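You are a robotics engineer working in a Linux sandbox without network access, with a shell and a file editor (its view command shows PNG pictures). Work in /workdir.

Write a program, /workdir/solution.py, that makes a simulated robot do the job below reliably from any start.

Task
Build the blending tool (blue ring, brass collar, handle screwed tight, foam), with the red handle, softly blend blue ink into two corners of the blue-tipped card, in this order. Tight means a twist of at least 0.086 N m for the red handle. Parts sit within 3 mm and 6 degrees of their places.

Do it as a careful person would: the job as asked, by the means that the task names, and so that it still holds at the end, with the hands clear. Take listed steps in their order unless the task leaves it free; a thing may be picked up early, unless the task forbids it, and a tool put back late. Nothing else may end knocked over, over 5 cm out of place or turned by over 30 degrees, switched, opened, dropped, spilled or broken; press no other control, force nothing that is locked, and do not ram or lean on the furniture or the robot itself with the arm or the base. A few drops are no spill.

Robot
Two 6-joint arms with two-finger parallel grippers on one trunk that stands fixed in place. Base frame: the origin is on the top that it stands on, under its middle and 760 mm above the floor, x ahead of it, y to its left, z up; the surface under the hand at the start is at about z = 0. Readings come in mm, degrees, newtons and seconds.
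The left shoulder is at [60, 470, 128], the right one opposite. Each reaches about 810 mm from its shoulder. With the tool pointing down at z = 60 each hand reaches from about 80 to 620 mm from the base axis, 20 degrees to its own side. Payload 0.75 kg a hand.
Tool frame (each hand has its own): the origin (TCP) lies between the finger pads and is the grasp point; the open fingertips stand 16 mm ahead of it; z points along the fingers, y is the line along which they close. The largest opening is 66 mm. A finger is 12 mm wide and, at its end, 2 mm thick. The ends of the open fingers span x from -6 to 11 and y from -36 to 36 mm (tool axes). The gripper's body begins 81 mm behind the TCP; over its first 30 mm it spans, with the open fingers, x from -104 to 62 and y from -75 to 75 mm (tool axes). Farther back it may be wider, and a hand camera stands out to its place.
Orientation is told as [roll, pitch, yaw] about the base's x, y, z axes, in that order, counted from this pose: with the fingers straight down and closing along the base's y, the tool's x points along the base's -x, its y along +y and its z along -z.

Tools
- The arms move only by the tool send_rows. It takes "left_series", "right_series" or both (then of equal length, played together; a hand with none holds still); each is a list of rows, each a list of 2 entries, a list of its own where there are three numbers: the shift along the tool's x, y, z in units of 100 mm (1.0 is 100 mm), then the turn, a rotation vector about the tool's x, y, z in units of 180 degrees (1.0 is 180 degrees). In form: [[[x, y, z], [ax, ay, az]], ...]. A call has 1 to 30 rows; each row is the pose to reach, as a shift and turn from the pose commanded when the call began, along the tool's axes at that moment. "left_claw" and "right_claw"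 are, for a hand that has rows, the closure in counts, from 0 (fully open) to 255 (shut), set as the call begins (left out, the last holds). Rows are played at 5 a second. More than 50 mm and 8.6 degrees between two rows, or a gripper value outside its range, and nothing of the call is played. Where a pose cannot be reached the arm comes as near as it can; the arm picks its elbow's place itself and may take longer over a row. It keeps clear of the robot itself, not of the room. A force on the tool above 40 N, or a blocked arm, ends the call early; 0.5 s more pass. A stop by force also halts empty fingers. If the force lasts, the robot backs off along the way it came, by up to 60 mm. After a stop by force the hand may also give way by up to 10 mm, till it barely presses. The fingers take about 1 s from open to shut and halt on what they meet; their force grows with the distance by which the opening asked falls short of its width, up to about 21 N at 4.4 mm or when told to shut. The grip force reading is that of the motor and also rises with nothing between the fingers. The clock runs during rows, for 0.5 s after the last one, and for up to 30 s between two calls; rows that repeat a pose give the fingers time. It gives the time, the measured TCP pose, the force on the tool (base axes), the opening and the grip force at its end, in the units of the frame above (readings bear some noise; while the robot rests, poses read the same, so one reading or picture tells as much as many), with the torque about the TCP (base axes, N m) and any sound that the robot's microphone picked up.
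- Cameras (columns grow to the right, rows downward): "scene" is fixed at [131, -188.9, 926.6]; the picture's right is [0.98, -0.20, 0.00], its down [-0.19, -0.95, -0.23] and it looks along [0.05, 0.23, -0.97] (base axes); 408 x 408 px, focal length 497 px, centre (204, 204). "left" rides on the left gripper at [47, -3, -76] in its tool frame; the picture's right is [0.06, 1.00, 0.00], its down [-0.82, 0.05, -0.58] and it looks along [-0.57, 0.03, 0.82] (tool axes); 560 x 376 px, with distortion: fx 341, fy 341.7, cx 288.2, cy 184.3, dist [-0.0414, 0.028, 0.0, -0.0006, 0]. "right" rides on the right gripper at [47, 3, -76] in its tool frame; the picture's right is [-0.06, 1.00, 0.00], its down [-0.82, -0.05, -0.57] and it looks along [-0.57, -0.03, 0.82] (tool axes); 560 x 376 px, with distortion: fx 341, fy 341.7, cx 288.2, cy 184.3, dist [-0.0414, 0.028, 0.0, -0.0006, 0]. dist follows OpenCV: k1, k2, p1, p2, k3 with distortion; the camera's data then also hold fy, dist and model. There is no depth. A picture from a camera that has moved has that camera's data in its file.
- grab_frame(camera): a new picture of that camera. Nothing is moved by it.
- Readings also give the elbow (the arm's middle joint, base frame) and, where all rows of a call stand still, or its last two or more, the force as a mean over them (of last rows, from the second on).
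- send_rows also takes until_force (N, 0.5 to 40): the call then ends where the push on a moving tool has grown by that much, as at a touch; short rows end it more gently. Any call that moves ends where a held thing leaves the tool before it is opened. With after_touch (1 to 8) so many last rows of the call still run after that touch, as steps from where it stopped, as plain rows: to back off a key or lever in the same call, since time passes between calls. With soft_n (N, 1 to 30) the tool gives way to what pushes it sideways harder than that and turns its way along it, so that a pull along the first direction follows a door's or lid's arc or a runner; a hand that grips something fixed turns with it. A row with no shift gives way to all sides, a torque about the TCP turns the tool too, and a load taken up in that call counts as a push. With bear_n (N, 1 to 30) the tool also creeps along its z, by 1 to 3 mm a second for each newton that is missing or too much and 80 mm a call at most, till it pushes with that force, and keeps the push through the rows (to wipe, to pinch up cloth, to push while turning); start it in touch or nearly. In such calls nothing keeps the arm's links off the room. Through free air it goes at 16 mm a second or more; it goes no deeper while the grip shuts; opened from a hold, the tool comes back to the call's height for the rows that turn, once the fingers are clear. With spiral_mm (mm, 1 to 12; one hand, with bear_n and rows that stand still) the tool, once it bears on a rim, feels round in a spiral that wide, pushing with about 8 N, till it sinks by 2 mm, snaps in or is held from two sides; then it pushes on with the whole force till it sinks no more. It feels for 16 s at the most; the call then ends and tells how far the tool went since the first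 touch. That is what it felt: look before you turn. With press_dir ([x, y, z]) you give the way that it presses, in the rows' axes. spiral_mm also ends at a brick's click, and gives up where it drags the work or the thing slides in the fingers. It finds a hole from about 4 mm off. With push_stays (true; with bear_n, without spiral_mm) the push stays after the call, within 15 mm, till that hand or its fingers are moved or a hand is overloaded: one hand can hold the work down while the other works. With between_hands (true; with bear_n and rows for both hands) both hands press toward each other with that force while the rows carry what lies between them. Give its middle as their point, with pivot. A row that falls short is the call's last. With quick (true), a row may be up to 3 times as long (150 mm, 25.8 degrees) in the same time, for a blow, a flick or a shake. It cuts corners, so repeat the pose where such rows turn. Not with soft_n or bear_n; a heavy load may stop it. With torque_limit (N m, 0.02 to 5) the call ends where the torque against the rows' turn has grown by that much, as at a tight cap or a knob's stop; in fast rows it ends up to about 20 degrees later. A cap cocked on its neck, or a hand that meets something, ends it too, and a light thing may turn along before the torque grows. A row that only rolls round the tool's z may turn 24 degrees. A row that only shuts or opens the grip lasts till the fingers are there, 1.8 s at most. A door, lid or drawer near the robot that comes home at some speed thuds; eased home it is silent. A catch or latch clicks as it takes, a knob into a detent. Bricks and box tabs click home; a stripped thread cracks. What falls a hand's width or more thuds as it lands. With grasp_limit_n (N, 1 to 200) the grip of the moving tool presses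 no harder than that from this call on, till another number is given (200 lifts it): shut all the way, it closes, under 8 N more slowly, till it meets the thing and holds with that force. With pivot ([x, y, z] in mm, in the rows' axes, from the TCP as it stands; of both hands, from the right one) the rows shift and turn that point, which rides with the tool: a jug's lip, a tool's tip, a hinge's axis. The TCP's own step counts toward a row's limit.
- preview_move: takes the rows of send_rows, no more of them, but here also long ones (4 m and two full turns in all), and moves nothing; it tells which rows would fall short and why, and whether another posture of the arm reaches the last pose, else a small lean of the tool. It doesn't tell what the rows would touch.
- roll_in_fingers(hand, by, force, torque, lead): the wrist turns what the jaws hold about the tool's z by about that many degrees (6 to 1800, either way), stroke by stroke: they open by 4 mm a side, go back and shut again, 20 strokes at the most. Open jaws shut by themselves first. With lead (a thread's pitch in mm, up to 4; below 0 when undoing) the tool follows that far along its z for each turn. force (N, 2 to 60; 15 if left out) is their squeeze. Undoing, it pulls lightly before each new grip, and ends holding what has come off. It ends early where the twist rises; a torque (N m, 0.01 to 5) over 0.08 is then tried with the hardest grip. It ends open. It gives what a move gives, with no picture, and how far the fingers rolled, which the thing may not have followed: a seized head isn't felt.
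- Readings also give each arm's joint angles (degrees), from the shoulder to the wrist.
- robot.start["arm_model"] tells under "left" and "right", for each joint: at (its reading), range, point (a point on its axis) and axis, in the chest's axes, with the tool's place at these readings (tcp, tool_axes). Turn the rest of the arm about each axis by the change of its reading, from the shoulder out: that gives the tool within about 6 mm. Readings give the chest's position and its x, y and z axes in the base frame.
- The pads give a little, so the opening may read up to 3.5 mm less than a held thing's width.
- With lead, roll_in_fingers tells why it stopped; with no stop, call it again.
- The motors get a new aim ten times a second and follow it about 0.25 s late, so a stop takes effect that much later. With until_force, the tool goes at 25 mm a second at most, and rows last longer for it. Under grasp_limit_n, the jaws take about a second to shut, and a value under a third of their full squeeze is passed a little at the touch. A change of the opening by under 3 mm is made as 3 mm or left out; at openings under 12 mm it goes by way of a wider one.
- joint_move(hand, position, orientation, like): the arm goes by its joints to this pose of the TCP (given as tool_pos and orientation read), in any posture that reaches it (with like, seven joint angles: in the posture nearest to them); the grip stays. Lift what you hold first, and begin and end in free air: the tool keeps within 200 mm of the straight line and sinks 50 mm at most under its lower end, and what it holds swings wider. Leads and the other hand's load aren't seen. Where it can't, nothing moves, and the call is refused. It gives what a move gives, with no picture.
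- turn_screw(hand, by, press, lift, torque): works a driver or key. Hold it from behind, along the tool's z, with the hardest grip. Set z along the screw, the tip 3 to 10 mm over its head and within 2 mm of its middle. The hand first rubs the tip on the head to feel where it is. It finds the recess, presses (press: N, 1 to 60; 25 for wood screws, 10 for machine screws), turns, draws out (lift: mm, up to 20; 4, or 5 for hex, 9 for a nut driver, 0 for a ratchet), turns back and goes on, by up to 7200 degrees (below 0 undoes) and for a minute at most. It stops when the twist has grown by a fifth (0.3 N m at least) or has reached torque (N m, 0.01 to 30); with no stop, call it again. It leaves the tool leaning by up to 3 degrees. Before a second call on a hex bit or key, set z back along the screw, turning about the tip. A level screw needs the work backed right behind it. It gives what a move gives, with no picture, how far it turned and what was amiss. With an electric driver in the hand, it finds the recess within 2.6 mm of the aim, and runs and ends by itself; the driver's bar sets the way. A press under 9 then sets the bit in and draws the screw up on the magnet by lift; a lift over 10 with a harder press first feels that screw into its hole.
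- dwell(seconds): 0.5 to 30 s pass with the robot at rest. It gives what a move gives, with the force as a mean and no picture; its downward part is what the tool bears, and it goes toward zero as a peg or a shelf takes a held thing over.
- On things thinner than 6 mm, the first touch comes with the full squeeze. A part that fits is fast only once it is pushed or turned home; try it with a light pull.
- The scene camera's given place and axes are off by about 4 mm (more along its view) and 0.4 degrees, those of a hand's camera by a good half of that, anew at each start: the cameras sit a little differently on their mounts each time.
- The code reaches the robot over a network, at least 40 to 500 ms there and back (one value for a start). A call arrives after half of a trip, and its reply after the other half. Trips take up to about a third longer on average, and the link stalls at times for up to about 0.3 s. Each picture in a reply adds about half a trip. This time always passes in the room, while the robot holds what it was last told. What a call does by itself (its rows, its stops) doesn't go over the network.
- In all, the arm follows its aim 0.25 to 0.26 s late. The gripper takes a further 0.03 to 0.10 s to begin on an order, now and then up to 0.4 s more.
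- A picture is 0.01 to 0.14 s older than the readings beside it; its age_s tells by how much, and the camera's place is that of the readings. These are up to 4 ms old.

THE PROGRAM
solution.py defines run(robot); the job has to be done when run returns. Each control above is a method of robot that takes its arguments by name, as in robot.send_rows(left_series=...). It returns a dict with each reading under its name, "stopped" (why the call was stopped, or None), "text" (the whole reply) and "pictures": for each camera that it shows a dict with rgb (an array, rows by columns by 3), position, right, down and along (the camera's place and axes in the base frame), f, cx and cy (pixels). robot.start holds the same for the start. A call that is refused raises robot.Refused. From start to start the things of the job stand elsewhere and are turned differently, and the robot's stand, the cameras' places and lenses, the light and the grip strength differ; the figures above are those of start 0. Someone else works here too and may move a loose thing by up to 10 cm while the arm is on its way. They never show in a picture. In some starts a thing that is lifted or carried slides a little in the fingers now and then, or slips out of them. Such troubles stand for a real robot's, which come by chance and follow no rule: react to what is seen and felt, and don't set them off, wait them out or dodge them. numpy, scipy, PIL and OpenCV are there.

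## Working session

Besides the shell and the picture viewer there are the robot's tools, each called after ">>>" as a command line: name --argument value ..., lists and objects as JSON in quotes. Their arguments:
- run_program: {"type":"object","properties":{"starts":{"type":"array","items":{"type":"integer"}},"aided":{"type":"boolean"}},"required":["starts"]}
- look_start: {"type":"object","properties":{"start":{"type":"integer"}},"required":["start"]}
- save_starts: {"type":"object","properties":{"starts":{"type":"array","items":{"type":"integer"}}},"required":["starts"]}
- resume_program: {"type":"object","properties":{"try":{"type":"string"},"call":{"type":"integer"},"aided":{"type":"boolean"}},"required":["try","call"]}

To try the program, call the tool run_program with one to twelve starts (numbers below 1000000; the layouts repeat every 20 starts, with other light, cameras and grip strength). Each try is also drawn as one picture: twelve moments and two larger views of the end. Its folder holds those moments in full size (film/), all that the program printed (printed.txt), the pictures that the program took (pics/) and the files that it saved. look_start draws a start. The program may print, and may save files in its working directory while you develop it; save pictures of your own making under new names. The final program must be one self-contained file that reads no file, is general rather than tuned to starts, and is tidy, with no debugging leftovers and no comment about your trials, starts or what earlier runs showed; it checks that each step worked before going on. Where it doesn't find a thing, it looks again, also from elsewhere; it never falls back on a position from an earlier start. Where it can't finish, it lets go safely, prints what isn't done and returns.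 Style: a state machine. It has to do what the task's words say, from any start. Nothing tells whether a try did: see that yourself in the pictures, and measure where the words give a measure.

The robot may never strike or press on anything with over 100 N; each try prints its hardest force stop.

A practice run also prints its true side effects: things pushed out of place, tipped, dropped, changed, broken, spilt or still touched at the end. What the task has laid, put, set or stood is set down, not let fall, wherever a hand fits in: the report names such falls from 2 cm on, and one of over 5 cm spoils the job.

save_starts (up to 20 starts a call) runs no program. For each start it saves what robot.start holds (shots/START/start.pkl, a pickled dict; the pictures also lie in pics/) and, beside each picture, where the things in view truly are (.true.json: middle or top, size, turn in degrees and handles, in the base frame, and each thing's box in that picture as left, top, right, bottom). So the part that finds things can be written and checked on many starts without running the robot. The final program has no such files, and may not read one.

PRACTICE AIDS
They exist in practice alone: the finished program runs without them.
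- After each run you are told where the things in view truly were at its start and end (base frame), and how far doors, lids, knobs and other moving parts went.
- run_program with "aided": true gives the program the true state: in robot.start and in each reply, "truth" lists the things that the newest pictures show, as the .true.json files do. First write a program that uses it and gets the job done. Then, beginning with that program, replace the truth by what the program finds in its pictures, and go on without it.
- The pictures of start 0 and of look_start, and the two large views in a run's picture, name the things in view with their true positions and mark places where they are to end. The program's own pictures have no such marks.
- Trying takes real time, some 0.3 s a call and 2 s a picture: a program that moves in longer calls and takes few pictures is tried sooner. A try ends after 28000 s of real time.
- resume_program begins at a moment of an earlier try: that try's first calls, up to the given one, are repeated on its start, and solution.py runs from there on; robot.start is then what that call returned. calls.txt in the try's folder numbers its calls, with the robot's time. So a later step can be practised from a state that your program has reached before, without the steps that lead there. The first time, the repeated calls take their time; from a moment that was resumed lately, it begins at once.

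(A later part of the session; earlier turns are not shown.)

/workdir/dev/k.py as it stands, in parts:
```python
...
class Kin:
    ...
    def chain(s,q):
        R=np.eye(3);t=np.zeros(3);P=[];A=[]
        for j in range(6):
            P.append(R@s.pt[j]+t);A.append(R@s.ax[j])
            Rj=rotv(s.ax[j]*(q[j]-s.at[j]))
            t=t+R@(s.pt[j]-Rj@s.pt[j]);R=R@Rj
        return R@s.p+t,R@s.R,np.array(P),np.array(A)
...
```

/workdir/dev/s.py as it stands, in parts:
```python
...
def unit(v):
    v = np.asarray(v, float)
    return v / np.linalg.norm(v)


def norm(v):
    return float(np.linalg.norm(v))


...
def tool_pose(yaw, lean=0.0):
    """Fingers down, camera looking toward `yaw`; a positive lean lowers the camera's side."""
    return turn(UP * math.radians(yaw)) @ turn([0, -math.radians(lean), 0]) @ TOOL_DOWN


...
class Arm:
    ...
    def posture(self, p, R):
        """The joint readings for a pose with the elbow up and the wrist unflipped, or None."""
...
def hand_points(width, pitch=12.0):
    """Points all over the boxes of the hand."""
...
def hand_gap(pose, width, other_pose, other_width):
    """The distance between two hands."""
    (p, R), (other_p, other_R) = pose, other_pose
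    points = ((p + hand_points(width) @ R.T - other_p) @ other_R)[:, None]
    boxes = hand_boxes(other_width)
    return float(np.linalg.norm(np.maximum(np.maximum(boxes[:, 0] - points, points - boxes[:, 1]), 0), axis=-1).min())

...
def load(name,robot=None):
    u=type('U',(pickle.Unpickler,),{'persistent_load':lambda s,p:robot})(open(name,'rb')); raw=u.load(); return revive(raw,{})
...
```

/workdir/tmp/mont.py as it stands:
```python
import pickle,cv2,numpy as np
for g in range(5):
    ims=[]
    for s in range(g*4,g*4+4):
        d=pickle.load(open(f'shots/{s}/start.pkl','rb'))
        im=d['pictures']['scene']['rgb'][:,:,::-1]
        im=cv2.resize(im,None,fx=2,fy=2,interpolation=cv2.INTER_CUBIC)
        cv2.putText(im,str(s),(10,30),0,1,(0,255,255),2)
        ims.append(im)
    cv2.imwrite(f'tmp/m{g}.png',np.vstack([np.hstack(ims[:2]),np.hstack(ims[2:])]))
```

```bash
cd /workdir && cat src/30_calib.py src/40_fit.py src/45_parts.py
```

```text
# ---------------------------------------------------------------- calibration on the table's grain

CELL, GRID_ORIGIN, GRID_SHAPE = 1.5, np.array([20.0, -480.0]), (720, 380)


def table_colour(rgb):
    """Median log colour of the bare top: brightness, red over green, green over blue."""
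    c = log_colour(blur(rgb.astype(np.float32), 1.0))[::3, ::3].reshape(-1, 3)
    brown = (c[:, 0] > 3.7) & (c[:, 0] < 5.2) & (c[:, 1] > 0.05) & (c[:, 1] < 0.55) & (np.abs(c[:, 2] - 0.22) < 0.28)
    return np.median(c[brown], 0) if brown.sum() > 50 else np.array([4.5, 0.25, 0.2])


def log_colour(rgb):
    g = np.log(rgb + 4.0)
    return np.stack([g.mean(-1), g[..., 0] - g[..., 1], g[..., 1] - g[..., 2]], -1)


class Grain:
    """The bare table top in one picture, seen from above and reduced to its fine pattern."""

    def __init__(self, camera):
        self.camera = camera
        rows, cols = np.mgrid[:GRID_SHAPE[0], :GRID_SHAPE[1]]
        points = np.stack([GRID_ORIGIN[0] + CELL * cols, GRID_ORIGIN[1] + CELL * rows, 0.0 * rows], -1)
        self.pattern = np.zeros(GRID_SHAPE + (3,), np.float32)
        self.bare = np.zeros(GRID_SHAPE, np.float32)
        ys, xs = np.nonzero(self.shown(points[::8, ::8])[0])
        if len(ys):
            part = np.s_[max(8 * ys.min() - 8, 0):8 * ys.max() + 8, max(8 * xs.min() - 8, 0):8 * xs.max() + 8]
            self.pattern[part], self.bare[part] = self.extract(points[part])

    def shown(self, points):
        d = points - self.camera.p
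        distance = np.linalg.norm(d, axis=-1)
        uv = self.camera.project(points)
        steep = (d @ self.camera.R[:, 2] > 0.4 * distance) & (self.camera.p[2] > 0.42 * distance)
        return self.camera.inside(uv, 3) & steep, uv, distance

    def extract(self, points):
        shown, uv, distance = self.shown(points)
        image = self.camera.rgb.astype(np.float32)
        top, pixels = sample(image, uv), CELL * self.camera.K[0, 0] / distance
        for limit, sigma in ((1.5, 0.9), (3.0, 1.8)):
            top = np.where((pixels > limit)[..., None], sample(blur(image, sigma), uv), top)
        colour = log_colour(top).astype(np.float32)
        smooth = blur(colour, 0.8)
        bare = shown & (np.abs(smooth - table_colour(self.camera.rgb)) < [0.5, 0.15, 0.16]).all(-1)
        weight = bare.astype(np.float32)
        bare &= np.abs(smooth[..., 0] - blur(smooth[..., 0] * weight, 10) / (blur(weight, 10) + 1e-3)) < 0.25
        weight = cv2.erode(bare.astype(np.float32), np.ones((5, 5)))
        colour *= weight[..., None] * np.float32([1.0, 1.5, 1.2])
        fine, coarse = (blur(colour, s) / (blur(weight, s)[..., None] + 1e-3) for s in (1.1, 4.0))
        pattern = (fine - coarse) * weight[..., None]
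        power = blur((pattern ** 2).sum(-1), 8) / (blur(weight, 8) + 1e-3)
        return pattern / np.sqrt(power + 1e-5)[..., None], weight

    def match(self, other, half, reach, most=90):
        """Pairs of table points, in this view and the other, that show the same patch of grain."""
        n, pairs = half + reach, []
        box = (2 * half + 1,) * 2
        good = (cv2.blur(self.bare, box) > 0.55) & (cv2.blur(other.bare, box) > 0.5)
        good[:n], good[-n - 1:], good[:, :n], good[:, -n - 1:] = False, False, False, False
        step = max(9, int(math.sqrt(good.sum() / most)))
        power = (other.pattern ** 2).sum(-1)
        offsets = np.mgrid[-half:half + 1, -half:half + 1][::-1]
        for y, x in np.argwhere(good[::step, ::step]) * step:
            near, wide = np.s_[y - half:y + half + 1, x - half:x + half + 1], np.s_[y - n:y + n + 1, x - n:x + n + 1]
            own = (self.pattern[near] ** 2).sum() + 1e-6
            score = cv2.matchTemplate(other.pattern[wide], self.pattern[near], cv2.TM_CCORR)
            score /= np.sqrt(own * np.maximum(cv2.matchTemplate(power[wide], self.bare[near], cv2.TM_CCORR), own / 2))
            _, best, _, (i, j) = cv2.minMaxLoc(score)
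            if best < 0.3 or not (0 < i < 2 * reach and 0 < j < 2 * reach):
                continue
            shift = np.array([i + peak_offset(*score[j, i - 1:i + 2]), j + peak_offset(*score[j - 1:j + 2, i])]) - reach
            middle = np.array([x, y]) + (offsets * self.bare[near]).sum((1, 2)) / self.bare[near].sum()
            pairs.append(np.r_[GRID_ORIGIN + CELL * middle, 0, GRID_ORIGIN + CELL * (middle + shift), 0])
        return np.array(pairs).reshape(-1, 2, 3)

    def rays(self, points):
        return (points - self.camera.p) @ self.camera.R


def peak_offset(before, peak, after):
    return 0.5 * (before - after) / np.minimum(before - 2 * peak + after, -1e-9)


class View:
    """A picture of the calibration, with the joint readings that belong to it."""

    def __init__(self, picture, arm=None, q=None):
        self.picture, self.arm, self.q, self.grain = picture, arm, q, None


class Calibration:
    """Fits the errors of both arms and of the scene camera so that all views agree on the table's grain."""
    SCENE_SPREAD = np.r_[4, 4, 6, np.radians([0.4, 0.4, 0.4])]

    def __init__(self, arms, scene_picture):
        self.arms, self.scene_error = arms, np.zeros(6)
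        self.spread = np.r_[Arm.ERROR_SPREAD, Arm.ERROR_SPREAD, self.SCENE_SPREAD]
        self.views, self.links, self.information = [View(scene_picture)], [], np.eye(42)

    def state(self):
        return np.r_[self.arms[0].error, self.arms[1].error, self.scene_error] / self.spread

    def adopt(self, state):
        self.arms[0].error, self.arms[1].error, self.scene_error = np.split(state * self.spread, [18, 36])

    def columns(self, view):
        return range(36, 42) if view.arm is None else range(18) if view.arm is self.arms[0] else range(18, 36)

    def place(self, view, state):
        error = (state * self.spread)[self.columns(view)]
        if view.arm is not None:
            return view.arm.camera_pose(view.q, error)
        return view.picture["position"] + error[:3], turn(error[3:]) @ picture_axes(view.picture)

    def camera(self, view):
        return Camera(view.picture, *self.place(view, self.state()))

    def grain(self, view):
        camera = self.camera(view)
        old = view.grain and view.grain.camera
        if not old or norm(old.p - camera.p) + camera.p[2] * norm(turn_of(old.R @ camera.R.T)) > 2.5:
            view.grain = Grain(camera)
        return view.grain

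    def sensitivity(self, view, state):
        """A view's place and axes, and how they change with the state."""
        p, R = self.place(view, state)
        change = np.zeros((6, 42))
        for k in self.columns(view):
            p1, R1 = self.place(view, state + 1e-3 * np.eye(42)[k])
            D = R1 @ R.T
            change[:, k] = np.r_[p1 - p, D[2, 1], D[0, 2], D[1, 0]] * 1e3
        return p, R, change

    @staticmethod
    def ground(rays, p, R, change):
        """Where rays meet the table, and how that changes with the state."""
        d = rays @ R.T
        d *= -p[2] / d[:, 2:]
        slide = np.eye(3)[:2] - (d[:, :2] / d[:, 2:])[:, :, None] * UP
        swing = np.cross(np.eye(3)[None], d[:, None]).transpose(0, 2, 1)
        return (p + d)[:, :2], slide @ change[:3] + slide @ swing @ change[3:]

    def gaps(self, link, places):
        (a, Ja), (b, Jb) = (self.ground(rays, *places[id(view)]) for view, rays in link)
        return a - b, Ja - Jb

    def fit(self, tolerance, rounds=3):
        state = self.state()
        for _ in range(rounds):
            places = {id(view): self.sensitivity(view, state) for view in self.views}
            H, g = np.eye(42), state.copy()
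            for link in self.links:
                gap, J = self.gaps(link, places)
                noise = 0.9 if link[1][0].arm is None else 0.45
                weight = np.repeat((1 + (gap ** 2).sum(1) / tolerance ** 2) ** -2.0, 2) / noise ** 2
                weight *= min(0.3, 15 / len(gap))
                J = J.reshape(-1, 42)
                H, g = H + J.T @ (J * weight[:, None]), g + J.T @ (weight * gap.ravel())
            state = state - np.linalg.solve(H, g)
            self.information = H
        self.adopt(state)

    def consensus(self, links):
        """Shift the state to where most of these rough matches agree."""
        state = self.state()
        places = {id(view): self.sensitivity(view, state) for view in self.views}
        gap, J = (np.concatenate(part) for part in zip(*(self.gaps(link, places) for link in links)))
        spread = np.linalg.inv(self.information)
        rng, best = np.random.default_rng(0), (-1e9, None)
        for _ in range(500):
            chosen = rng.choice(len(gap), 3, replace=False)
            A = J[chosen].reshape(6, 42)
            step = -spread @ A.T @ np.linalg.solve(A @ spread @ A.T + 3 * np.eye(6), gap[chosen].ravel())
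            score = np.exp(-((gap + J @ step) ** 2).sum(1) / 15).sum() - 0.05 * step @ self.information @ step
            if score > best[0]:
                best = score, step
        self.adopt(state + best[1])

    def doubt(self, view):
        """How far, in mm, the table may lie from where the present state puts it in this view."""
        p, R, change = self.sensitivity(view, self.state())
        rays = np.array([[-0.5, -0.4, 1], [0.5, -0.4, 1], [0, 0.1, 1]])
        scene = self.sensitivity(self.views[0], self.state())
        spots, J = self.ground(rays, p, R, change)
        J = J - self.ground((np.c_[spots, np.zeros(3)] - scene[0]) @ scene[1], *scene)[1]
        J = J.reshape(-1, 42)
        return math.sqrt(np.diag(J @ np.linalg.solve(self.information, J.T)).max())

    def add(self, view):
        """Take a hand's view into the fit; returns the number of matches that agree."""
        own = self.grain(view)
        overlap = [(own.bare * self.grain(other).bare).sum() for other in self.views]
        order = [k for k in np.argsort(overlap)[::-1] if k > 0]
        foreign = [k for k in order if self.views[k].arm is not view.arm]
        partners = [self.views[k] for k in dict.fromkeys([0] + order[:2] + foreign[:1]) if overlap[k] > 1500]
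        doubt, kept, before = self.doubt(view), list(self.links), self.state()
        self.views.append(view)
        stages = [(16, 30, 5.0)] * (doubt > 3.5) + [(14, 9, 2.0)] * (doubt > 0.8) + [(12, 4, 0.9)]
        for half, reach, tolerance in stages:
            links = []
            for other in partners:
                own, theirs = self.grain(view), self.grain(other)
                pairs = own.match(theirs, half, reach)
                if len(pairs) >= 6:
                    links.append(((view, own.rays(pairs[:, 0])), (other, theirs.rays(pairs[:, 1]))))
            if not links:
                break
            if reach > 4:
                self.consensus(links)
            self.links = kept + links
            self.fit(tolerance)
        places = {id(other): self.sensitivity(other, self.state()) for other in partners + [view]}
        gaps = np.concatenate([np.linalg.norm(self.gaps(link, places)[0], axis=1) for link in links] + [[]])
        agreeing = int((gaps < 1.2).sum())
        if agreeing < max(12, 0.5 * len(gaps)):
            self.views.pop()
            self.links = kept
            self.adopt(before)
            self.fit(0.9, 1)
            return 0
        return agreeing


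# ---------------------------------------------------------------- fitting turned parts to pictures

class Shape:
    """A turned part: its outline from foot to top, and the circles that show as edges, as (height, radius)."""

    def __init__(self, outline, rims):
        self.outline, self.rims = np.array(outline, float), rims
        self.radius, self.height = self.outline[:, 1].max(), self.outline[-1, 0]

    def pierced(self, points, ways, axis):
        """Which rays, from points counted from the foot, run through the part."""
        spots = points[:, None] + np.geomspace(1.0, 90.0, 22)[:, None] * ways[:, None]
        h = spots @ axis
        r = np.sqrt(np.maximum((spots ** 2).sum(-1) - h * h, 0))
        below, above = (np.interp(h + d, *self.outline.T, left=0, right=0) for d in (-0.15, 0.15))
        return (r < np.minimum(below, above) - 0.2).any(1)

    def contour(self, fit, eye, silhouette=False):
        """Points of the edges seen from the eye, the way each runs, and the way out of the part."""
        axis, view = fit.axis, eye - fit.foot
        across = view - (view @ axis) * axis
        reach = max(norm(across), 1e-6)
        e1 = across / reach if reach > 1e-6 else unit(np.cross(axis, [0.6, 0.8, 0]))
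        e2 = np.cross(axis, e1)
        points, runs, outs = [], [], []
        for height, radius in self.rims:
            count = 36 if radius > 5 else 12
            phi = (np.arange(count) + 0.5) * 2 * math.pi / count
            radial = np.outer(np.cos(phi), e1) + np.outer(np.sin(phi), e2)
            points.append(height * axis + radius * radial)
            runs.append(np.cross(axis, radial))
            outs.append(radial + (axis if height else -axis))
        for (h0, r0), (h1, r1) in zip(self.outline[:-1], self.outline[1:]):
            length = math.hypot(h1 - h0, r1 - r0)
            n_radial, n_axial = (h1 - h0) / length, (r0 - r1) / length
            count = max(1, round(length / 2.5)) if n_radial > 0.1 else 0
            for t in (np.arange(count) + 0.5) / max(count, 1):
                h, r = h0 + t * (h1 - h0), r0 + t * (r1 - r0)
                cos = (r * n_radial - n_axial * (view @ axis - h)) / (n_radial * reach)
                if abs(cos) < 0.98:
                    radial = cos * e1 + np.outer([1, -1], math.sqrt(1 - cos * cos) * e2)
                    normal = n_radial * radial + n_axial * axis
                    points.append(h * axis + r * radial)
                    runs.append(np.cross(normal, (view - points[-1]) / norm(view)))
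                    outs.append(normal)
        points, runs, outs = np.concatenate(points), np.concatenate(runs), np.concatenate(outs)
        ways = (view - points) / np.linalg.norm(view - points, axis=1, keepdims=True)
        seen = ~self.pierced(points, ways, axis)
        if silhouette:
            seen &= ~self.pierced(points, -ways, axis)
        return fit.foot + points[seen], runs[seen], outs[seen]

    def under(self, other, seat):
        """The shape of this part with another one sitting on it at the height `seat`."""
        top = seat + other.height
        outline = [p for p in self.outline if p[0] < seat] + [(seat, self.outline[self.outline[:, 0] == seat, 1].max())]
        outline += list(other.outline + [seat, 0])
        if self.height > top:
            outline += [(top, np.interp(top, *self.outline.T))] + [p for p in self.outline if p[0] > top]
        return Shape(outline, self.rims + [(h + seat, r) for h, r in other.rims])


def washer(radius, height, hole=0.0):
    holes = [(0, hole), (height, hole)] if hole else []
    return Shape([(0, radius), (height, radius)], [(0, radius), (height, radius)] + holes)


class Shot(Camera):
    """A hand camera's picture; knows which of its pixels the fingers hide."""

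    def __init__(self, picture, arm, q, width):
        super().__init__(picture, *arm.camera_pose(q))
        self.tool, self.width = arm.pose(q), width
        self.prepare()

    def prepare(self):
        width = self.width
        self.image = blur(self.rgb.astype(np.float32), 0.7)
        self.free = np.ones(self.rgb.shape[:2], np.uint8)
        p, R = self.tool
        for side in (-1, 1):
            corners = [(x, side * (width / 2 + y), z) for z, xs, ys in
                       ((17.5, (-4.5, 9.5), (-0.5, 3.5)), (-8, (-14, 15), (0, 16)), (-35, (-25, 20), (0, 28)))
                       for x in xs for y in ys]
            outline = cv2.convexHull(self.project(p + np.array(corners) @ R.T).astype(np.int32))
            cv2.fillConvexPoly(self.free, outline, 0)
        self.free = cv2.erode(self.free, np.ones((5, 5))).astype(np.float32)
        self.maps = {}


class Fit:
    """Where a part lies: the middle of its foot, its axis, and the share of its edges that the pictures confirm."""

    def __init__(self, foot, axis=UP, support=0.0):
        self.foot, self.axis, self.support = np.array(foot, float), unit(axis), support

    def at(self, height):
        return self.foot + height * self.axis

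    @property
    def tilt(self):
        return angle_between(self.axis, UP * (1 if self.axis[2] >= 0 else -1))


def edge_offsets(shot, shape, fit, window, likeness=None):
    """For each contour point in view: its image normal and how many pixels off the picture's edge lies."""
    points, runs, outs = shape.contour(fit, shot.p, likeness is not None)
    uv = shot.project(points)
    along = shot.project(points + 0.1 * runs) - uv
    normal = np.stack([along[:, 1], -along[:, 0]], -1) / (np.linalg.norm(along, axis=1, keepdims=True) + 1e-9)
    normal *= np.where(((shot.project(points + 0.1 * outs) - uv) * normal).sum(1) < 0, -1, 1)[:, None]
    steps = np.arange(-window - 1.5, window + 1.6, 0.5)
    lines = uv[:, None] + steps[:, None] * normal[:, None]
    seen = shot.inside(uv, 3) & (sample(shot.free, uv[None])[0] > 0.5)
    if not seen.any():
        return points[:0], normal[:0], np.zeros(0), np.zeros(0), len(points)
    lines = lines[seen]
    if likeness is None:
        profile = sample(shot.image, lines)
        slope = np.linalg.norm(profile[:, 2:] - profile[:, :-2], axis=-1) / (6 + 0.03 * profile[:, 1:-1].sum(-1) / 3)
    else:
        profile = sample(likeness, lines)
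        slope = np.maximum(profile[:, :-2] - profile[:, 2:], 0) / 0.1
    slope *= sample(shot.free, lines)[:, 1:-1]
    steps = steps[1:-1]
    peaks = (slope[:, 1:-1] >= slope[:, :-2]) & (slope[:, 1:-1] > slope[:, 2:])
    best = 1 + np.argmax(peaks * np.sqrt(slope[:, 1:-1]) * np.exp(-0.7 * (steps[1:-1] / window) ** 2), axis=1)
    k = np.arange(len(best))
    offset = steps[best] + 0.5 * np.clip(peak_offset(slope[k, best - 1], slope[k, best], slope[k, best + 1]), -1, 1)
    return points[seen], normal[seen], offset, np.clip(slope[k, best] - 0.3, 0, 1) * peaks[k, best - 1], len(points)


def refine(shots, shape, fit, windows, likeness=None, spread=(10, 10, 10, 30)):
    """Move a fit onto the edges in the shots; `spread` is how far (mm, degrees) it may stray from the start."""
    start, fit = fit, Fit(fit.foot, fit.axis)
    prior = 1 / np.r_[spread[:3], [math.radians(spread[3])] * 3] ** 2
    for window in windows:
        H = np.diag(prior)
        g = prior * np.r_[start.foot - fit.foot, np.cross(fit.axis, start.axis)]
        agree, seen, total = 0.0, 0, 0
        for shot in shots:
            pixels = max(2.0, window * shot.scale(fit.foot))
            points, normal, offset, strength, count = edge_offsets(
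                shot, shape, fit, pixels, likeness and likeness(shot))
            total += count
            if not len(points):
                continue
            uv = shot.project(points)
            shift = np.stack([((shot.project(points + 0.1 * e) - uv) * normal).sum(1) * 10 for e in np.eye(3)], -1)
            J = np.c_[shift, np.cross(points - fit.foot, shift)]
            weight = strength / (1 + (offset / (0.35 * pixels)) ** 2) / max(1.0, 0.3 * pixels) ** 2
            H, g = H + J.T @ (J * weight[:, None]), g + J.T @ (weight * offset)
            agree += (strength * np.exp(-0.5 * (offset / (0.5 + 0.25 * shot.scale(fit.foot))) ** 2)).sum()
            seen += len(points)
        step = np.linalg.solve(H, g)
        fit = Fit(fit.foot + step[:3], turn(step[3:]) @ fit.axis, agree / max(seen, 0.6 * total, 1))
    return fit



def scan(shot, shape, fit, reach):
    """Slide a fit sideways, by up to `reach` mm, to where its contour lies best on the picture's edges."""
    points, runs, _ = shape.contour(fit, shot.p)
    uv = shot.project(points)
    along = shot.project(points + 0.1 * runs) - uv
    normal = np.stack([along[:, 1], -along[:, 0]], -1) / (np.linalg.norm(along, axis=1, keepdims=True) + 1e-9)
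    step = max(0.8, 1.0 / shot.scale(fit.foot))
    ticks = np.arange(-(reach // step), reach // step + 1) * step
    shifts = np.array([(x, y, 0.0) for x in ticks for y in ticks if math.hypot(x, y) <= reach])
    spots = shot.project(points + shifts[:, None])
    inner, outer = (sample(shot.image, spots + side * 1.2 * normal) for side in (-1, 1))
    slope = np.linalg.norm(outer - inner, axis=-1) / (12 + 0.02 * (outer + inner).sum(-1))
    score = (np.minimum(slope, 1) * sample(shot.free, spots) * shot.inside(spots, 2)).mean(1)
    return Fit(fit.foot + shifts[np.argmax(score)], fit.axis, score.max())

# ---------------------------------------------------------------- the parts

RING = washer(12.5, 8, 2.7)
COLLAR = washer(9.5, 8, 2.6)
FOAM = washer(15.4, 5.6)
HEAD = Shape([(0, 15.4), (18, 15.6), (19, 14.4), (19, 2.5), (42, 2.5), (43, 1.6)], [(0, 15.4), (18, 15.6), (43, 1.6)])
HANDLE = Shape([(0, 8.6), (11.5, 8.6), (15, 7.3), (19, 6.6), (23, 6.45), (28, 6.8), (34, 7.7), (40, 8.7),
                (45, 9.15), (50, 8.7), (53.5, 7.2), (55.3, 5), (56, 2)], [(0, 8.6)])
```

```bash
cd /workdir && cat dev/ck.py dev/ebase.py dev/e20.py dev/viz.py dev/mont.py; ls runs/031_start0 runs/031_start0/*|head -80
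```

```text
import pickle, time, os
np.set_printoptions(precision=2,suppress=True,linewidth=200)
class Rec:
    """dev wrapper: logs every call"""
    def __init__(s,robot):
        s._r=robot; s.start=robot.start; s.Refused=robot.Refused; s.log=[('start',{},robot.start)]; s.n=0; s.T={}; s.eat(robot.start)
    def eat(s,o):
        for t in o.get('truth',[]): s.T[t['name']]=t
    def __getattr__(s,name):
        f=getattr(s._r,name)
        def g(**kw):
            s.n+=1; o=f(**kw); s.eat(o); s.log.append((name,kw,{k:v for k,v in o.items() if k!='text' or name not in('send_rows','grab_frame')})); return o
        return g
    def note(s,*a): s.log.append(('note',a,{}))
class Pk(pickle.Pickler):
    def persistent_id(s,o): return 'robot' if isinstance(o,Rec) else None
    def reducer_override(s,o):
        if isinstance(o,type) or type(o).__name__ not in globals() or not isinstance(globals()[type(o).__name__],type) or isinstance(o,Rotation): return NotImplemented
        return (dict,(),None,None,iter([('__cls__',type(o).__name__),('__id__',id(o)),('d',{k:v for k,v in o.__dict__.items() if k not in('grain','maps','image','free')})]))
def revive(o,memo):
    if isinstance(o,dict) and '__cls__' in o:
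        if id(o) not in memo:
            c=globals()[o['__cls__']]; x=memo[id(o)]=c.__new__(c)
            x.__dict__.update({k:revive(v,memo) for k,v in o['d'].items()})
            if c is View: x.grain=None
            if c is Shot: x.prepare()
        return memo[id(o)]
    if isinstance(o,dict): return {k:revive(v,memo) for k,v in o.items()}
    if isinstance(o,(list,tuple)): return type(o)(revive(v,memo) for v in o)
    return o
def dump(name,o): Pk(open(name,'wb')).dump(o)
def load(name,robot=None):
    u=type('U',(pickle.Unpickler,),{'persistent_load':lambda s,p:robot})(open(name,'rb')); raw=u.load(); return revive(raw,{})
def checkpoint(robot,name,state):
    dump(f'ck_{name}.pkl',(robot.n,robot.T,state)); print(f'[ck {name} call {robot.n}]')
def restore(robot,path):
    robot.n,T,state=load('/workdir/runs/'+path+'.pkl',robot); robot.T={**T,**robot.T}; return state
def run(robot):
    robot=Rec(robot)
    try: main(robot)
    finally: dump('log.pkl',robot.log)
W=(4,4,3,2,1,.7,.5,.5)
def shoot(a):
    p=a.snap(); return Shot(p,a,a.q.copy(),a.width)
def redness(s):
    if 'red' not in s.maps: s.maps['red']=np.clip((s.image[...,0]-s.image[...,1])/(s.image.sum(-1)+10)/.45,0,1)
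    return s.maps['red']
def counts(w): return int(np.clip(255*(1-w/66),0,255))
def calib(a,cal):
    c=np.array([260,-130,0] if a.hand=='right' else [260,110,0]); V=[]
    for dx,dy,z,yaw,lean,side in[(-40,0,220,0,-15,0),(-20,-60,180,45,0,0),(-20,60,170,-45,-10,0),(60,60,130,-110,-25,0),(40,-60,120,110,15,0),(0,0,130,20,-10,28),(0,0,130,-20,-10,-28),(-40,0,110,0,25,0)]:
        p=c+[dx,dy,z]; Q=turn(heading(yaw)*math.radians(side))@tool_pose(yaw,lean)
        try: a.move(p,Q)
        except Trouble as e: print(e); continue
        v=View(a.snap(),a,a.q.copy()); print(cal.add(v),end=' ')
    print(a.error[:3],np.degrees(a.error[3:12]),a.error[12:15])
def pull_in(a,p,Q):
    p=np.array(p,float)
    for k in range(30):
        if a.posture(p,Q) is not None: break
        p=p+5*unit(at_height(a.shoulder-p,0))
    return p
def travel(a,p,Q,safe=90):
    now,axes=a.pose(); path=[]; q=None
    for pp,QQ in ([(pull_in(a,at_height(now,safe),axes),axes)] if now[2]<safe-5 else [])+([(pull_in(a,at_height(p,safe),Q),Q)] if p[2]<safe-5 else [])+[(np.array(p,float),Q)]:
        path+=a.line(pp,QQ,start=q); q=path[-1]
    a.follow(path)
def rough(robot,a,shot,name,shape,z=None):
    c=np.array(robot.T[name]['centre'],float)
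    if z is not None: c[2]=z
    return refine([shot],shape,scan(shot,shape,Fit(c),14),(1.5,1,.7,.5),spread=(5,5,.2,.01))
def look(robot,a,name,shape,z=None,h=70):
    S=[]
    for yaw in(70,0):
        c=np.array(robot.T[name]['centre'],float)
        travel(a,pull_in(a,at_height(c,h),tool_pose(yaw)),tool_pose(yaw),70); S.append(shoot(a))
    f=refine(S,shape,rough(robot,a,S[-1],name,shape,z),(1,.7,.5,.5),spread=(5,5,.2,.01))
    print(name,f.foot,f.axis,'%.2f'%f.support,'truth',robot.T[name]['centre']); robot.note('fit',S,shape,f); return f
def down_to(a,p,Q,tol=.8,pt=np.zeros(3)):
    a.move(p,Q,step=5)
    for k in range(3):
        if a.miss(p,Q,pt)[1]<tol: break
        a.move(p,Q,step=5)
def look_handle(robot,a,h=80):
    S=[]
    for yaw in(70,0):
        c=np.array(robot.T['red handle']['centre'],float)
        travel(a,pull_in(a,at_height(c,h),tool_pose(yaw)),tool_pose(yaw),70); S.append(shoot(a))
    s=S[-1]; m=redness(s)>.6; n,lab,st,ce=cv2.connectedComponentsWithStats(m.astype(np.uint8)); k=1+np.argmax(st[1:,4])
    P=s.hit(np.argwhere(lab==k)[:,::-1],9); mu=P.mean(0); ax=np.linalg.eigh(np.cov(P.T))[1][:,2]
    F=[refine(S,HANDLE,Fit(mu-28*ax*g,ax*g),W,redness) for g in(1,-1)]; f=max(F,key=lambda f:f.support)
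    f2=refine(S,HANDLE,f,(1,.7,.5,.5))
    print('handle',f.foot,f.axis,[x.support for x in F],f2.foot,f2.axis,f2.support); robot.note('fit',S,HANDLE,f); return f
def in_hand(robot,a,shape,loc,ax,like=None,spread=(3,3,3,6),w=W):
    s=shoot(a); tp,tR=s.tool
    g=refine([s],shape,Fit(tp+tR@loc,tR@ax),w,like,spread); robot.note('fit',[s],shape,g)
    l2,a2=tR.T@(g.foot-tp),tR.T@g.axis; print('in hand',loc,l2,ax,a2,'%.2f'%g.support); return l2,a2
H1=HEAD.under(RING,19); H2=H1.under(COLLAR,27); H3=H2.under(HANDLE,35)
def tr(robot,*names): return ' '.join(f"{k[-6:]} {robot.T[k]['centre']} y{robot.T[k]['yaw']} t{robot.T[k]['tilt']}" for k in names)
def extra(a): return a.reply['text'].split('chest axes')[-1].split(']]')[-1].strip()
ROLL=np.radians([0,0,0,0,0,1])
def shift(a,d):
    J=a.chain.jacobian(a.q); return np.linalg.solve(J,np.r_[d,0,0,0])
def twist(robot,a,n=6):
    v=[]
    for k in range(n):
        o=robot.dwell(seconds=.5); v.append([read_rotation(o['right_orientation'])[:,2]@o['right_moment'],read_rotation(o['left_orientation'])[:,0]@o['left_moment']])
    return np.round(np.mean(v,0),3).tolist(),np.round(np.std(v,0),3).tolist()
def with_roll(a,p,Q,deg):
    q=a.posture(p,Q); return Q@turn([0,0,math.radians(deg)-q[5]])
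KP=np.degrees([5,5,5,1.2,1.2,.1])
def press(a,F,q=None):
    q=a.q if q is None else q
    t=a.chain.jacobian(q)[:3].T@(-F*UP)/1000; lead=a.lag.mean(0)
    for j in(1,2): lead[j]=a.lag[int(t[j]>0),j]
    a.send([q+lead+t/KP])
def touch(a,p,Q,pt):
    a.move(p+[0,0,12],Q,step=15); a.move(p+[0,0,4],Q,step=4); a.settle(p+[0,0,4],Q,.6,1.5,pt)
    for dz in(0,-2,-4,-6):
        a.follow(a.line(p+[0,0,dz],Q,3),free=False); m=a.miss(p+[0,0,dz],Q,pt)
        if m[1]>2 and dz<0: break
    return a.miss(p,Q,pt)

def tq(a): return np.round(a.reply[a.hand+'_ft_force'],1)
def card(robot): return robot.T['white card with a blue corner']['own_corners']
def resync(L): L.aim=L.q+L.lag.mean(0); L.aim[1:3]=L.q[1:3]+L.lag[0,1:3]
def zrow(z): return [[0,0,z/100],[0,0,0]]
def tap(robot,L,p,Q,F=3):
    L.move(p+[0,0,35],Q,step=12); L.move(p+[0,0,12],Q,step=5); L.send([L.aim+shift(L,[0,0,-2])],1); f0=tq(L); t0=L.reply['time_s']
    L.read(robot.send_rows(left_series=[zrow(k) for k in range(1,21)]+[zrow(-15),zrow(-30),zrow(-30)],until_force=F,after_touch=3)); print(f0,L.pose()[0]-p,tq(L),round(L.reply['time_s']-t0,1),L.reply['stopped']); resync(L)
    L.move(p+[0,0,45],Q,step=10)
def rub(robot,L,p,out,r,F,Q,per=26):
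    at=lambda k:r*(turn(UP*2*math.pi*k/per)@out)
    L.move(p+at(0)+[0,0,25],Q,step=15); L.move(p+at(0)+[0,0,7],Q,step=6); z0=L.pose()[0][2]
    for k in range(4):
        z=L.pose()[0][2]; L.read(robot.send_rows(left_series=[zrow(0)]*5,bear_n=F)); print(round(L.pose()[0][2]-p[2],1),tq(L)[2],end=', ')
        if z-L.pose()[0][2]<.7 and k: break
    A=L.chain.forward(L.q)[1]
    rows=[[(Q.T@(at(k)-at(0))/100).tolist(),[0,0,0]] for k in range(1,per+3)]
    L.read(robot.send_rows(left_series=rows,bear_n=F)); print('end',L.pose()[0]-p-at(per+2),tq(L),L.reply['stopped'],end=' ')
    L.read(robot.send_rows(left_series=[zrow(-15),zrow(-25),zrow(-35),zrow(-35)])); print(L.pose()[0]-p); resync(L)
def hold(R,h):
    H=tool_pose(-90,-32); R.move(h+[0,0,25],H); R.move(h+[0,0,4],H,step=8); R.move(h+[0,0,-3],H,step=3); press(R,14); print('hold',R.pose()[0],tq(R))
def main(robot):
    L,R,cal,loc=restore(robot,'030_start0/ck_atpad'); Q0=tool_pose(0); Q=tool_pose(90)
    pad=np.array([267+4,321+8,15.])-Q0@loc
    H=tool_pose(-90,-32); h=np.array([256,146,15.]); R.claw(counts(40)); R.move([280,-50,160],H); R.move(h+[0,0,60],H); hold(R,h)
    c=np.array([359+4-1.5,230+8-1.5,0.5])-Q@loc
    for taps,F in ((1,3),(0,4),(0,4),(3,3),(0,3),(-1,3),(0,3)):
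        if taps: L.move(pad+[0,0,50],Q0,step=15)
        for k in range(taps): tap(robot,L,pad,Q0)
        if taps<0: L.move(pad+[0,0,4],Q0,step=8); L.read(robot.send_rows(left_series=[zrow(0)]*20,bear_n=6)); print('long',tq(L)); L.read(robot.send_rows(left_series=[zrow(-15),zrow(-30),zrow(-45),zrow(-45)])); resync(L)
        if taps: L.move([365,280,120],Q,step=15)
        rub(robot,L,c,heading(45),13,F,Q); L.move([392,240,100],tool_pose(90,-15),step=15); shoot(L)
    print(card(robot),robot.T['wooden head'])
from mont import mont
def overlay(shot,items,size=45,z=4,sil=False):
    c=shot.project(items[0][1].at(items[0][0].height/2)); r=size*shot.scale(items[0][1].foot)/2; S=z*60
    k=S/(2*r); M=np.array([[k,0,S/2-k*c[0]],[0,k,S/2-k*c[1]]])
    im=cv2.warpAffine(np.ascontiguousarray(shot.rgb[:,:,::-1]),M,(S,S),flags=cv2.INTER_CUBIC)
    for shape,fit in items:
        for u in shot.project(shape.contour(fit,shot.p,sil)[0]):
            v=M@np.r_[u,1]; cv2.circle(im,(int(round(v[0])),int(round(v[1]))),1,(0,255,0),-1)
    return im
def replay(run,ncal=8):
    import pickle
    L=pickle.load(open(f'runs/{run}/log.pkl','rb'))
    class Rb: start=L[0][2]
    arms=[Arm(Rb,'left'),Arm(Rb,'right')]; A=dict(left=arms[0],right=arms[1]); V={'left':[],'right':[]}; T={}; cal=None
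    for n,kw,o in L:
        for t in o.get('truth',[]): T.setdefault(t['name'],t)
        if 'left_tool_pos' in o:
            for a in arms:a.read(o)
        if n=='start': continue
        for c,p in o.get('pictures',{}).items():
            if c=='scene': cal=cal or Calibration(arms,p)
            else: v=View(p,A[c],A[c].q.copy()); v.width=A[c].width; V[c].append(v)
    return L,A,V,T,cal
def scatter(x,y,c=None,title='',S=340):
    im=np.full((S,S,3),255,np.uint8); x0,x1,y0,y1=x.min(),x.max(),y.min(),y.max(); f=lambda a,b:(int(10+(a-x0)/(x1-x0)*(S-20)),int(S-10-(b-y0)/(y1-y0)*(S-30)))
    cv2.line(im,f(x0,0),f(x1,0),(200,200,200)); cv2.line(im,f(0,y0),f(0,y1),(200,200,200))
    for k in range(len(x)): cv2.circle(im,f(x[k],y[k]),2,(0,0,0) if c is None else c[k],-1)
    cv2.putText(im,'%s x%.2f..%.2f y%.2f..%.2f'%(title,x0,x1,y0,y1),(4,12),0,.42,(0,0,0)); return im
import sys,cv2,numpy as np,os
def mont(ims,out,cols=2,scale=1,labels=None):
    ims=[cv2.resize(i,None,fx=scale,fy=scale,interpolation=cv2.INTER_CUBIC if scale>1 else cv2.INTER_AREA) if scale!=1 else i.copy() for i in ims]
    H=max(i.shape[0] for i in ims);W=max(i.shape[1] for i in ims)
    rows=(len(ims)+cols-1)//cols
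    M=np.zeros((rows*H,cols*W,3),np.uint8)
    for k,i in enumerate(ims):
        if i.ndim==2: i=cv2.cvtColor(i,cv2.COLOR_GRAY2BGR)
        i=np.ascontiguousarray(i)
        if labels: cv2.putText(i,str(labels[k]),(4,14),0,0.45,(0,255,255),1)
        M[k//cols*H:k//cols*H+i.shape[0],k%cols*W:k%cols*W+i.shape[1]]=i
    cv2.imwrite(out,M)
if __name__=='__main__':
    out,cols,scale=sys.argv[1],int(sys.argv[2]),float(sys.argv[3])
    fs=sys.argv[4:]
    mont([cv2.imread(f) for f in fs],out,cols,scale,[os.path.basename(f) for f in fs])
runs/031_start0/calls.txt
runs/031_start0/film.png
runs/031_start0/log.pkl
runs/031_start0/printed.txt
runs/031_start0/solution.py

runs/031_start0:
calls.txt
film
film.png
log.pkl
pics
printed.txt
solution.py

runs/031_start0/film:
00_597s.png
01_629s.png
02_629s.png
03_666s.png
04_702s.png
05_702s.png
06_740s.png
07_740s.png
08_783s.png
09_825s.png
10_825s.png
11_836s.png

runs/031_start0/pics:
467_left.json
467_left.png
490_left.json
490_left.png
498_left.json
498_left.png
507_left.json
507_left.png
533_left.json
533_left.png
543_left.json
543_left.png
556_left.json
556_left.png
566_left.json
566_left.png
```

```bash
cd /workdir && cat runs/031_start0/printed.txt; tail -105 runs/031_start0/calls.txt | cut -c1-150 | head -70
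```

```text
hold [256.44 146.74  14.96] [ 3.4 12.3 16.1]
[0.2 1.1 5.6] [-3.16 -0.49 43.12] [ 2.4  0.3 -7.1] 4.2 None
0.2 5.8, -0.2 8.1, end [ 0.12 -6.26 -0.11] [  9.5 -10.3   7.3] None [-2.86 12.7  20.96]
0.0 6.2, -0.2 8.5, end [ 3.02 -6.45 -0.4 ] [10.1 -9.6  7.6] None [-0.47 12.41 19.68]
-0.2 8.0, -0.4 8.0, end [ 2.65 -6.09 -0.36] [ 9.5 -9.1  7.8] None [-0.75 12.37 20.42]
[1.2 1.2 5.2] [-3.99  1.25 45.13] [ 1.  -0.9 -6.9] 3.9 None
[ 0.8 -1.   5.1] [-3.29  0.77 43.43] [ 2.2 -0.5 -7. ] 3.9 None
[1.  0.9 4.8] [-4.2   1.85 45.03] [ 1.5 -0.4 -6.6] 3.9 None
-0.2 6.4, -0.4 6.1, end [ 1.6  -5.63 -0.35] [ 9.1 -9.1  6.8] None [-1.37 13.33 19.93]
2.8 3.6, -0.5 10.8, -0.4 4.3, end [ 2.34 -6.28 -0.46] [10.  -9.2  7.1] None [-0.55 11.99 20.1 ]
long [-1.7  1.   9.7]
0.1 5.5, -0.3 9.3, end [ 0.79 -3.65 -0.44] [ 9.4 -9.4  7.2] None [-1.59 13.83 20.03]
3.2 3.2, -0.1 7.4, -0.1 6.0, end [ 1.25 -3.97 -0.2 ] [ 9.6 -8.3  5.4] None [-1.42 13.82 19.97]
[[230.0, 229.0, 0.0], [211.0, 123.0, 0.0], [348.0, 98.0, 0.0], [367.0, 204.0, 0.0]] {'name': 'wooden head', 'centre': [389.0, 224.0, 72.0], 'size': [31.0, 31.0, 43.0], 'yaw': 151.0, 'tilt': 15, 'foot_top_z': [46.0, 98.0]}
394 617.7 s send_rows
395 619.0 s send_rows
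396 620.4 s send_rows
397 621.8 s send_rows
398 623.1 s send_rows
399 624.5 s send_rows
400 626.9 s send_rows
401 629.5 s send_rows
402 634.0 s send_rows
403 635.8 s send_rows
404 635.9 s grab_frame
405 637.5 s send_rows
406 641.4 s send_rows
407 644.2 s send_rows
408 645.8 s send_rows
409 647.5 s send_rows
410 649.3 s send_rows
411 650.7 s send_rows
412 652.0 s send_rows
413 653.6 s send_rows
414 655.8 s send_rows
415 656.7 s send_rows
416 660.9 s send_rows
417 662.3 s send_rows
418 666.1 s send_rows
419 668.0 s send_rows
420 669.8 s send_rows
421 671.4 s send_rows
422 672.9 s send_rows
423 679.1 s send_rows
424 680.5 s send_rows
425 682.2 s send_rows
426 682.3 s grab_frame
427 684.1 s send_rows
428 686.0 s send_rows
429 687.6 s send_rows
430 689.2 s send_rows
431 695.3 s send_rows
432 696.7 s send_rows
433 698.5 s send_rows
434 698.5 s grab_frame
435 700.3 s send_rows
436 702.3 s send_rows
437 703.8 s send_rows
438 705.4 s send_rows
439 711.6 s send_rows
440 712.9 s send_rows
441 714.7 s send_rows
442 714.7 s grab_frame
443 718.8 s send_rows
444 720.3 s send_rows
445 722.5 s send_rows
446 723.5 s send_rows
447 727.4 s send_rows
448 728.7 s send_rows
449 730.1 s send_rows
450 732.3 s send_rows
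451 733.2 s send_rows
452 737.1 s send_rows
453 738.5 s send_rows
454 739.9 s send_rows
455 742.0 s send_rows
456 743.0 s send_rows
457 746.9 s send_rows
458 748.3 s send_rows
459 752.1 s send_rows
460 754.1 s send_rows
461 755.9 s send_rows
462 757.4 s send_rows
463 759.0 s send_rows
```

View /workdir/runs/031_start0/film.png

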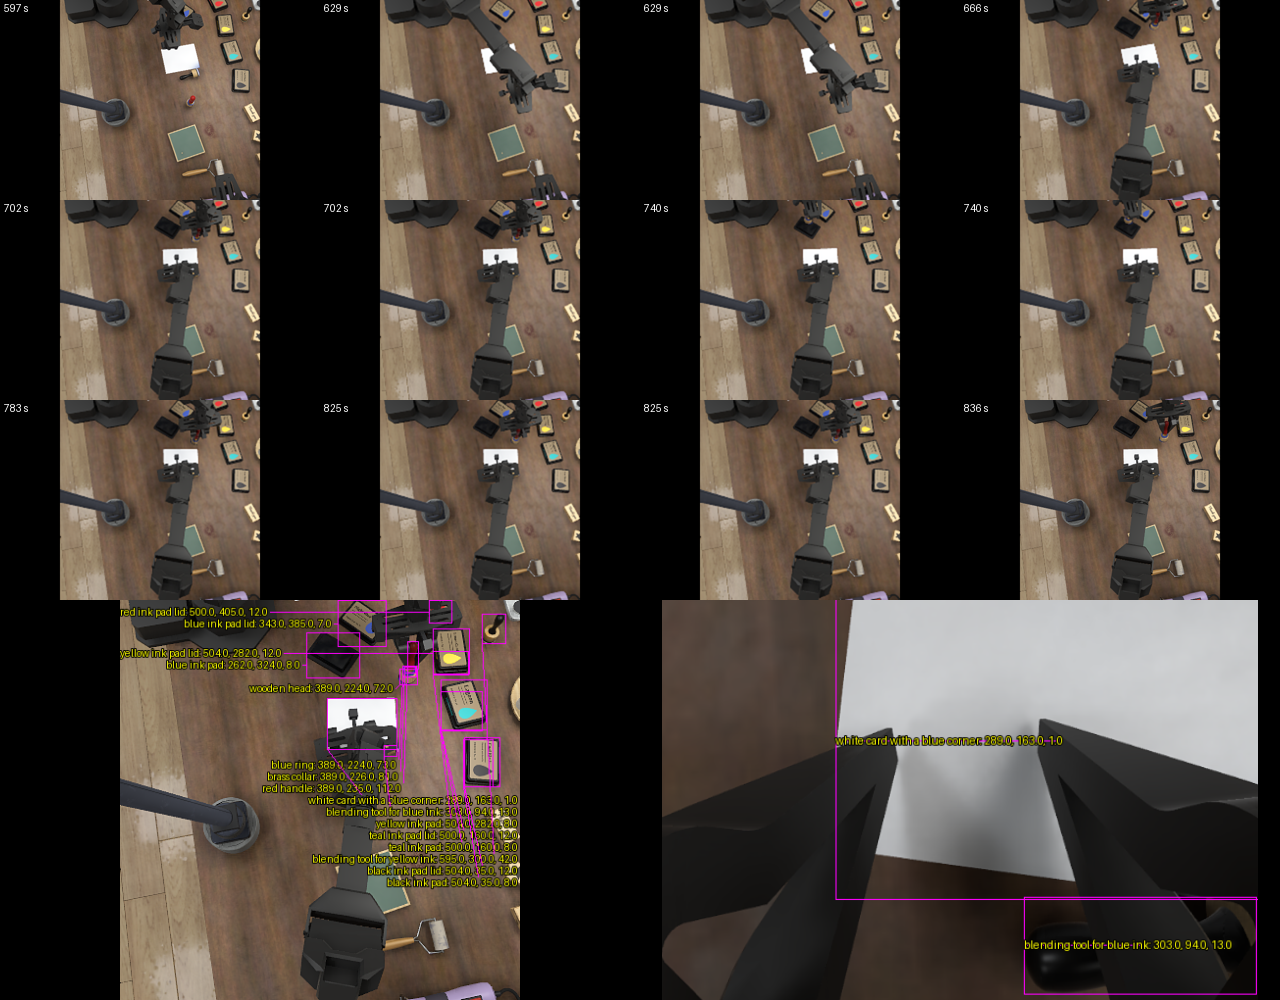

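```bash
cd /workdir
df -h . | tail -1; cat src/*.py dev/ck.py dev/ebase.py dev/viz.py > dev/s.py; cat > tmp/a21.py <<'E'
import sys; sys.path.insert(0,'/workdir/dev')
from s import *
import json,glob,collections
names=collections.Counter(); 
for s in range(20):
    T={}
    for f in glob.glob(f'shots/{s}/pics/*.true.json'):
        for t in json.load(open(f))['things']: T[t['name']]=t
    for k in T: names[k]+=1
    if s==0:
        for k,t in T.items(): print(k,t.get('centre'),t.get('size'),t.get('yaw'))
    c=T.get('white card with a blue corner'); p=T.get('blue ink pad')
    print(s,c and (c['centre'],c['yaw']),p and (p['centre'],p['yaw']))
print(names)
E
python tmp/a21.py
```

```text
/dev/vda        252G  2.3G   79G   3% /
wooden head [345.0, -118.0, 22.0] [31.0, 31.0, 43.0] -4.0
blue ring [258.0, -61.0, 4.0] [25.0, 24.0, 8.0] 131.0
brass collar [419.0, -17.0, 4.0] [19.0, 18.0, 8.0] -79.0
fresh foam disc [260.0, -131.0, 12.0] [32.0, 32.0, 6.0] -83.0
red handle [184.0, -60.0, 9.0] [19.0, 19.0, 56.0] 156.0
white card with a blue corner [289.0, 177.0, 1.0] None None
blue foam pad [342.0, 99.0, 19.0] [32.0, 32.0, 6.0] -84.0
blending tool for blue ink [303.0, 94.0, 13.0] [31.0, 31.0, 72.0] -84.0
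black ink pad lid [504.0, 35.0, 12.0] [96.0, 69.0, 14.0] -106.0
black ink pad [504.0, 35.0, 8.0] [96.0, 69.0, 16.0] -106.0
teal ink pad lid [500.0, 160.0, 12.0] [96.0, 69.0, 14.0] -87.0
rubber stamp [505.0, -100.0, 12.0] [66.0, 32.0, 24.0] -76.0
teal ink pad [500.0, 160.0, 8.0] [96.0, 69.0, 16.0] -87.0
heat tool switch [355.0, -386.0, 55.0] None None
blending parts board [238.0, -161.0, 9.0] [110.0, 110.0, 17.0] 97.0
craft heat tool [296.0, -385.0, 25.0] [60.0, 204.0, 53.0] -90.0Traceback (most recent call last):
  File "/workdir/tmp/a21.py", line 13, in <module>
    print(s,c and (c['centre'],c['yaw']),p and (p['centre'],p['yaw']))
                               ~^^^^^^^
KeyError: 'yaw'
```

```bash
cd /workdir && cat > tmp/a22.py <<'E'
import sys; sys.path.insert(0,'/workdir/dev')
from s import *
n,T,(L,R,cal,loc)=load('runs/030_start0/ck_atpad.pkl'); L.error[:]=0; R.error[:]=0
print(np.degrees(R.chain.limits))
P=hand_points(66)
for dy in(-100,0,50):
  for cx,cy in((359,231),(219,231),(219,122)):
    c=np.array([cx,cy+dy,57.]); best=[]
    inward=unit([289-cx,176-cy,0]); 
    for yaw in(60,75,90,105):
      for lean in(30,36,42,48):
        H=tool_pose(yaw,lean)
        for x in(258,275,289,305,320):
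          for y in(135,150,170,190,210):
            tip=np.array([x,y+dy,.5]); ends=[tip+s*35*H[:,1] for s in(1,-1)]
            if not all(225<e[0]<353 and 128+dy<e[1]<225+dy for e in ends): continue
            p=tip-H@[9,0,16]
            if R.posture(p,H) is None: continue
            X=p+P@H.T; near=(np.abs(X[:,0]-303)<52)&(np.abs(X[:,1]-94-dy)<26); 
            if near.any() and X[near,2].min()<40: continue
            best.append((norm((tip-c)[:2])/math.tan(math.radians(lean))**.5,yaw,lean,x,y,p,H))
    best.sort(key=lambda b:b[0]); out=0
    for b in best:
        g=max((min(hand_gap((c+inward*d,tool_pose(ly)),17,(b[5],b[6]),66) for d in(20,)),ly) for ly in(30,60,90,120,150,180) if L.posture(c,tool_pose(ly)) is not None)
        if g[0]>15: print(dy,(cx,cy),len(best),'%.0f'%b[0],b[1:5],g); out+=1
        if out==2: break
    if not out: print(dy,(cx,cy),len(best),'none')
E
time python tmp/a22.py
```

```text
[[-175.  175.]
 [-104.   70.]
 [   2.  178.]
 [-175.  175.]
 [-105.  126.]
 [-175.  175.]]
-100 (359, 231) 32 none
-100 (219, 231) 32 none
-100 (219, 122) 32 none
0 (359, 231) 11 none
0 (219, 231) 11 none
0 (219, 122) 11 none
50 (359, 231) 0 none
50 (219, 231) 0 none
50 (219, 122) 0 none
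real	0m10.290s
user	0m9.224s
sys	0m0.364s
```

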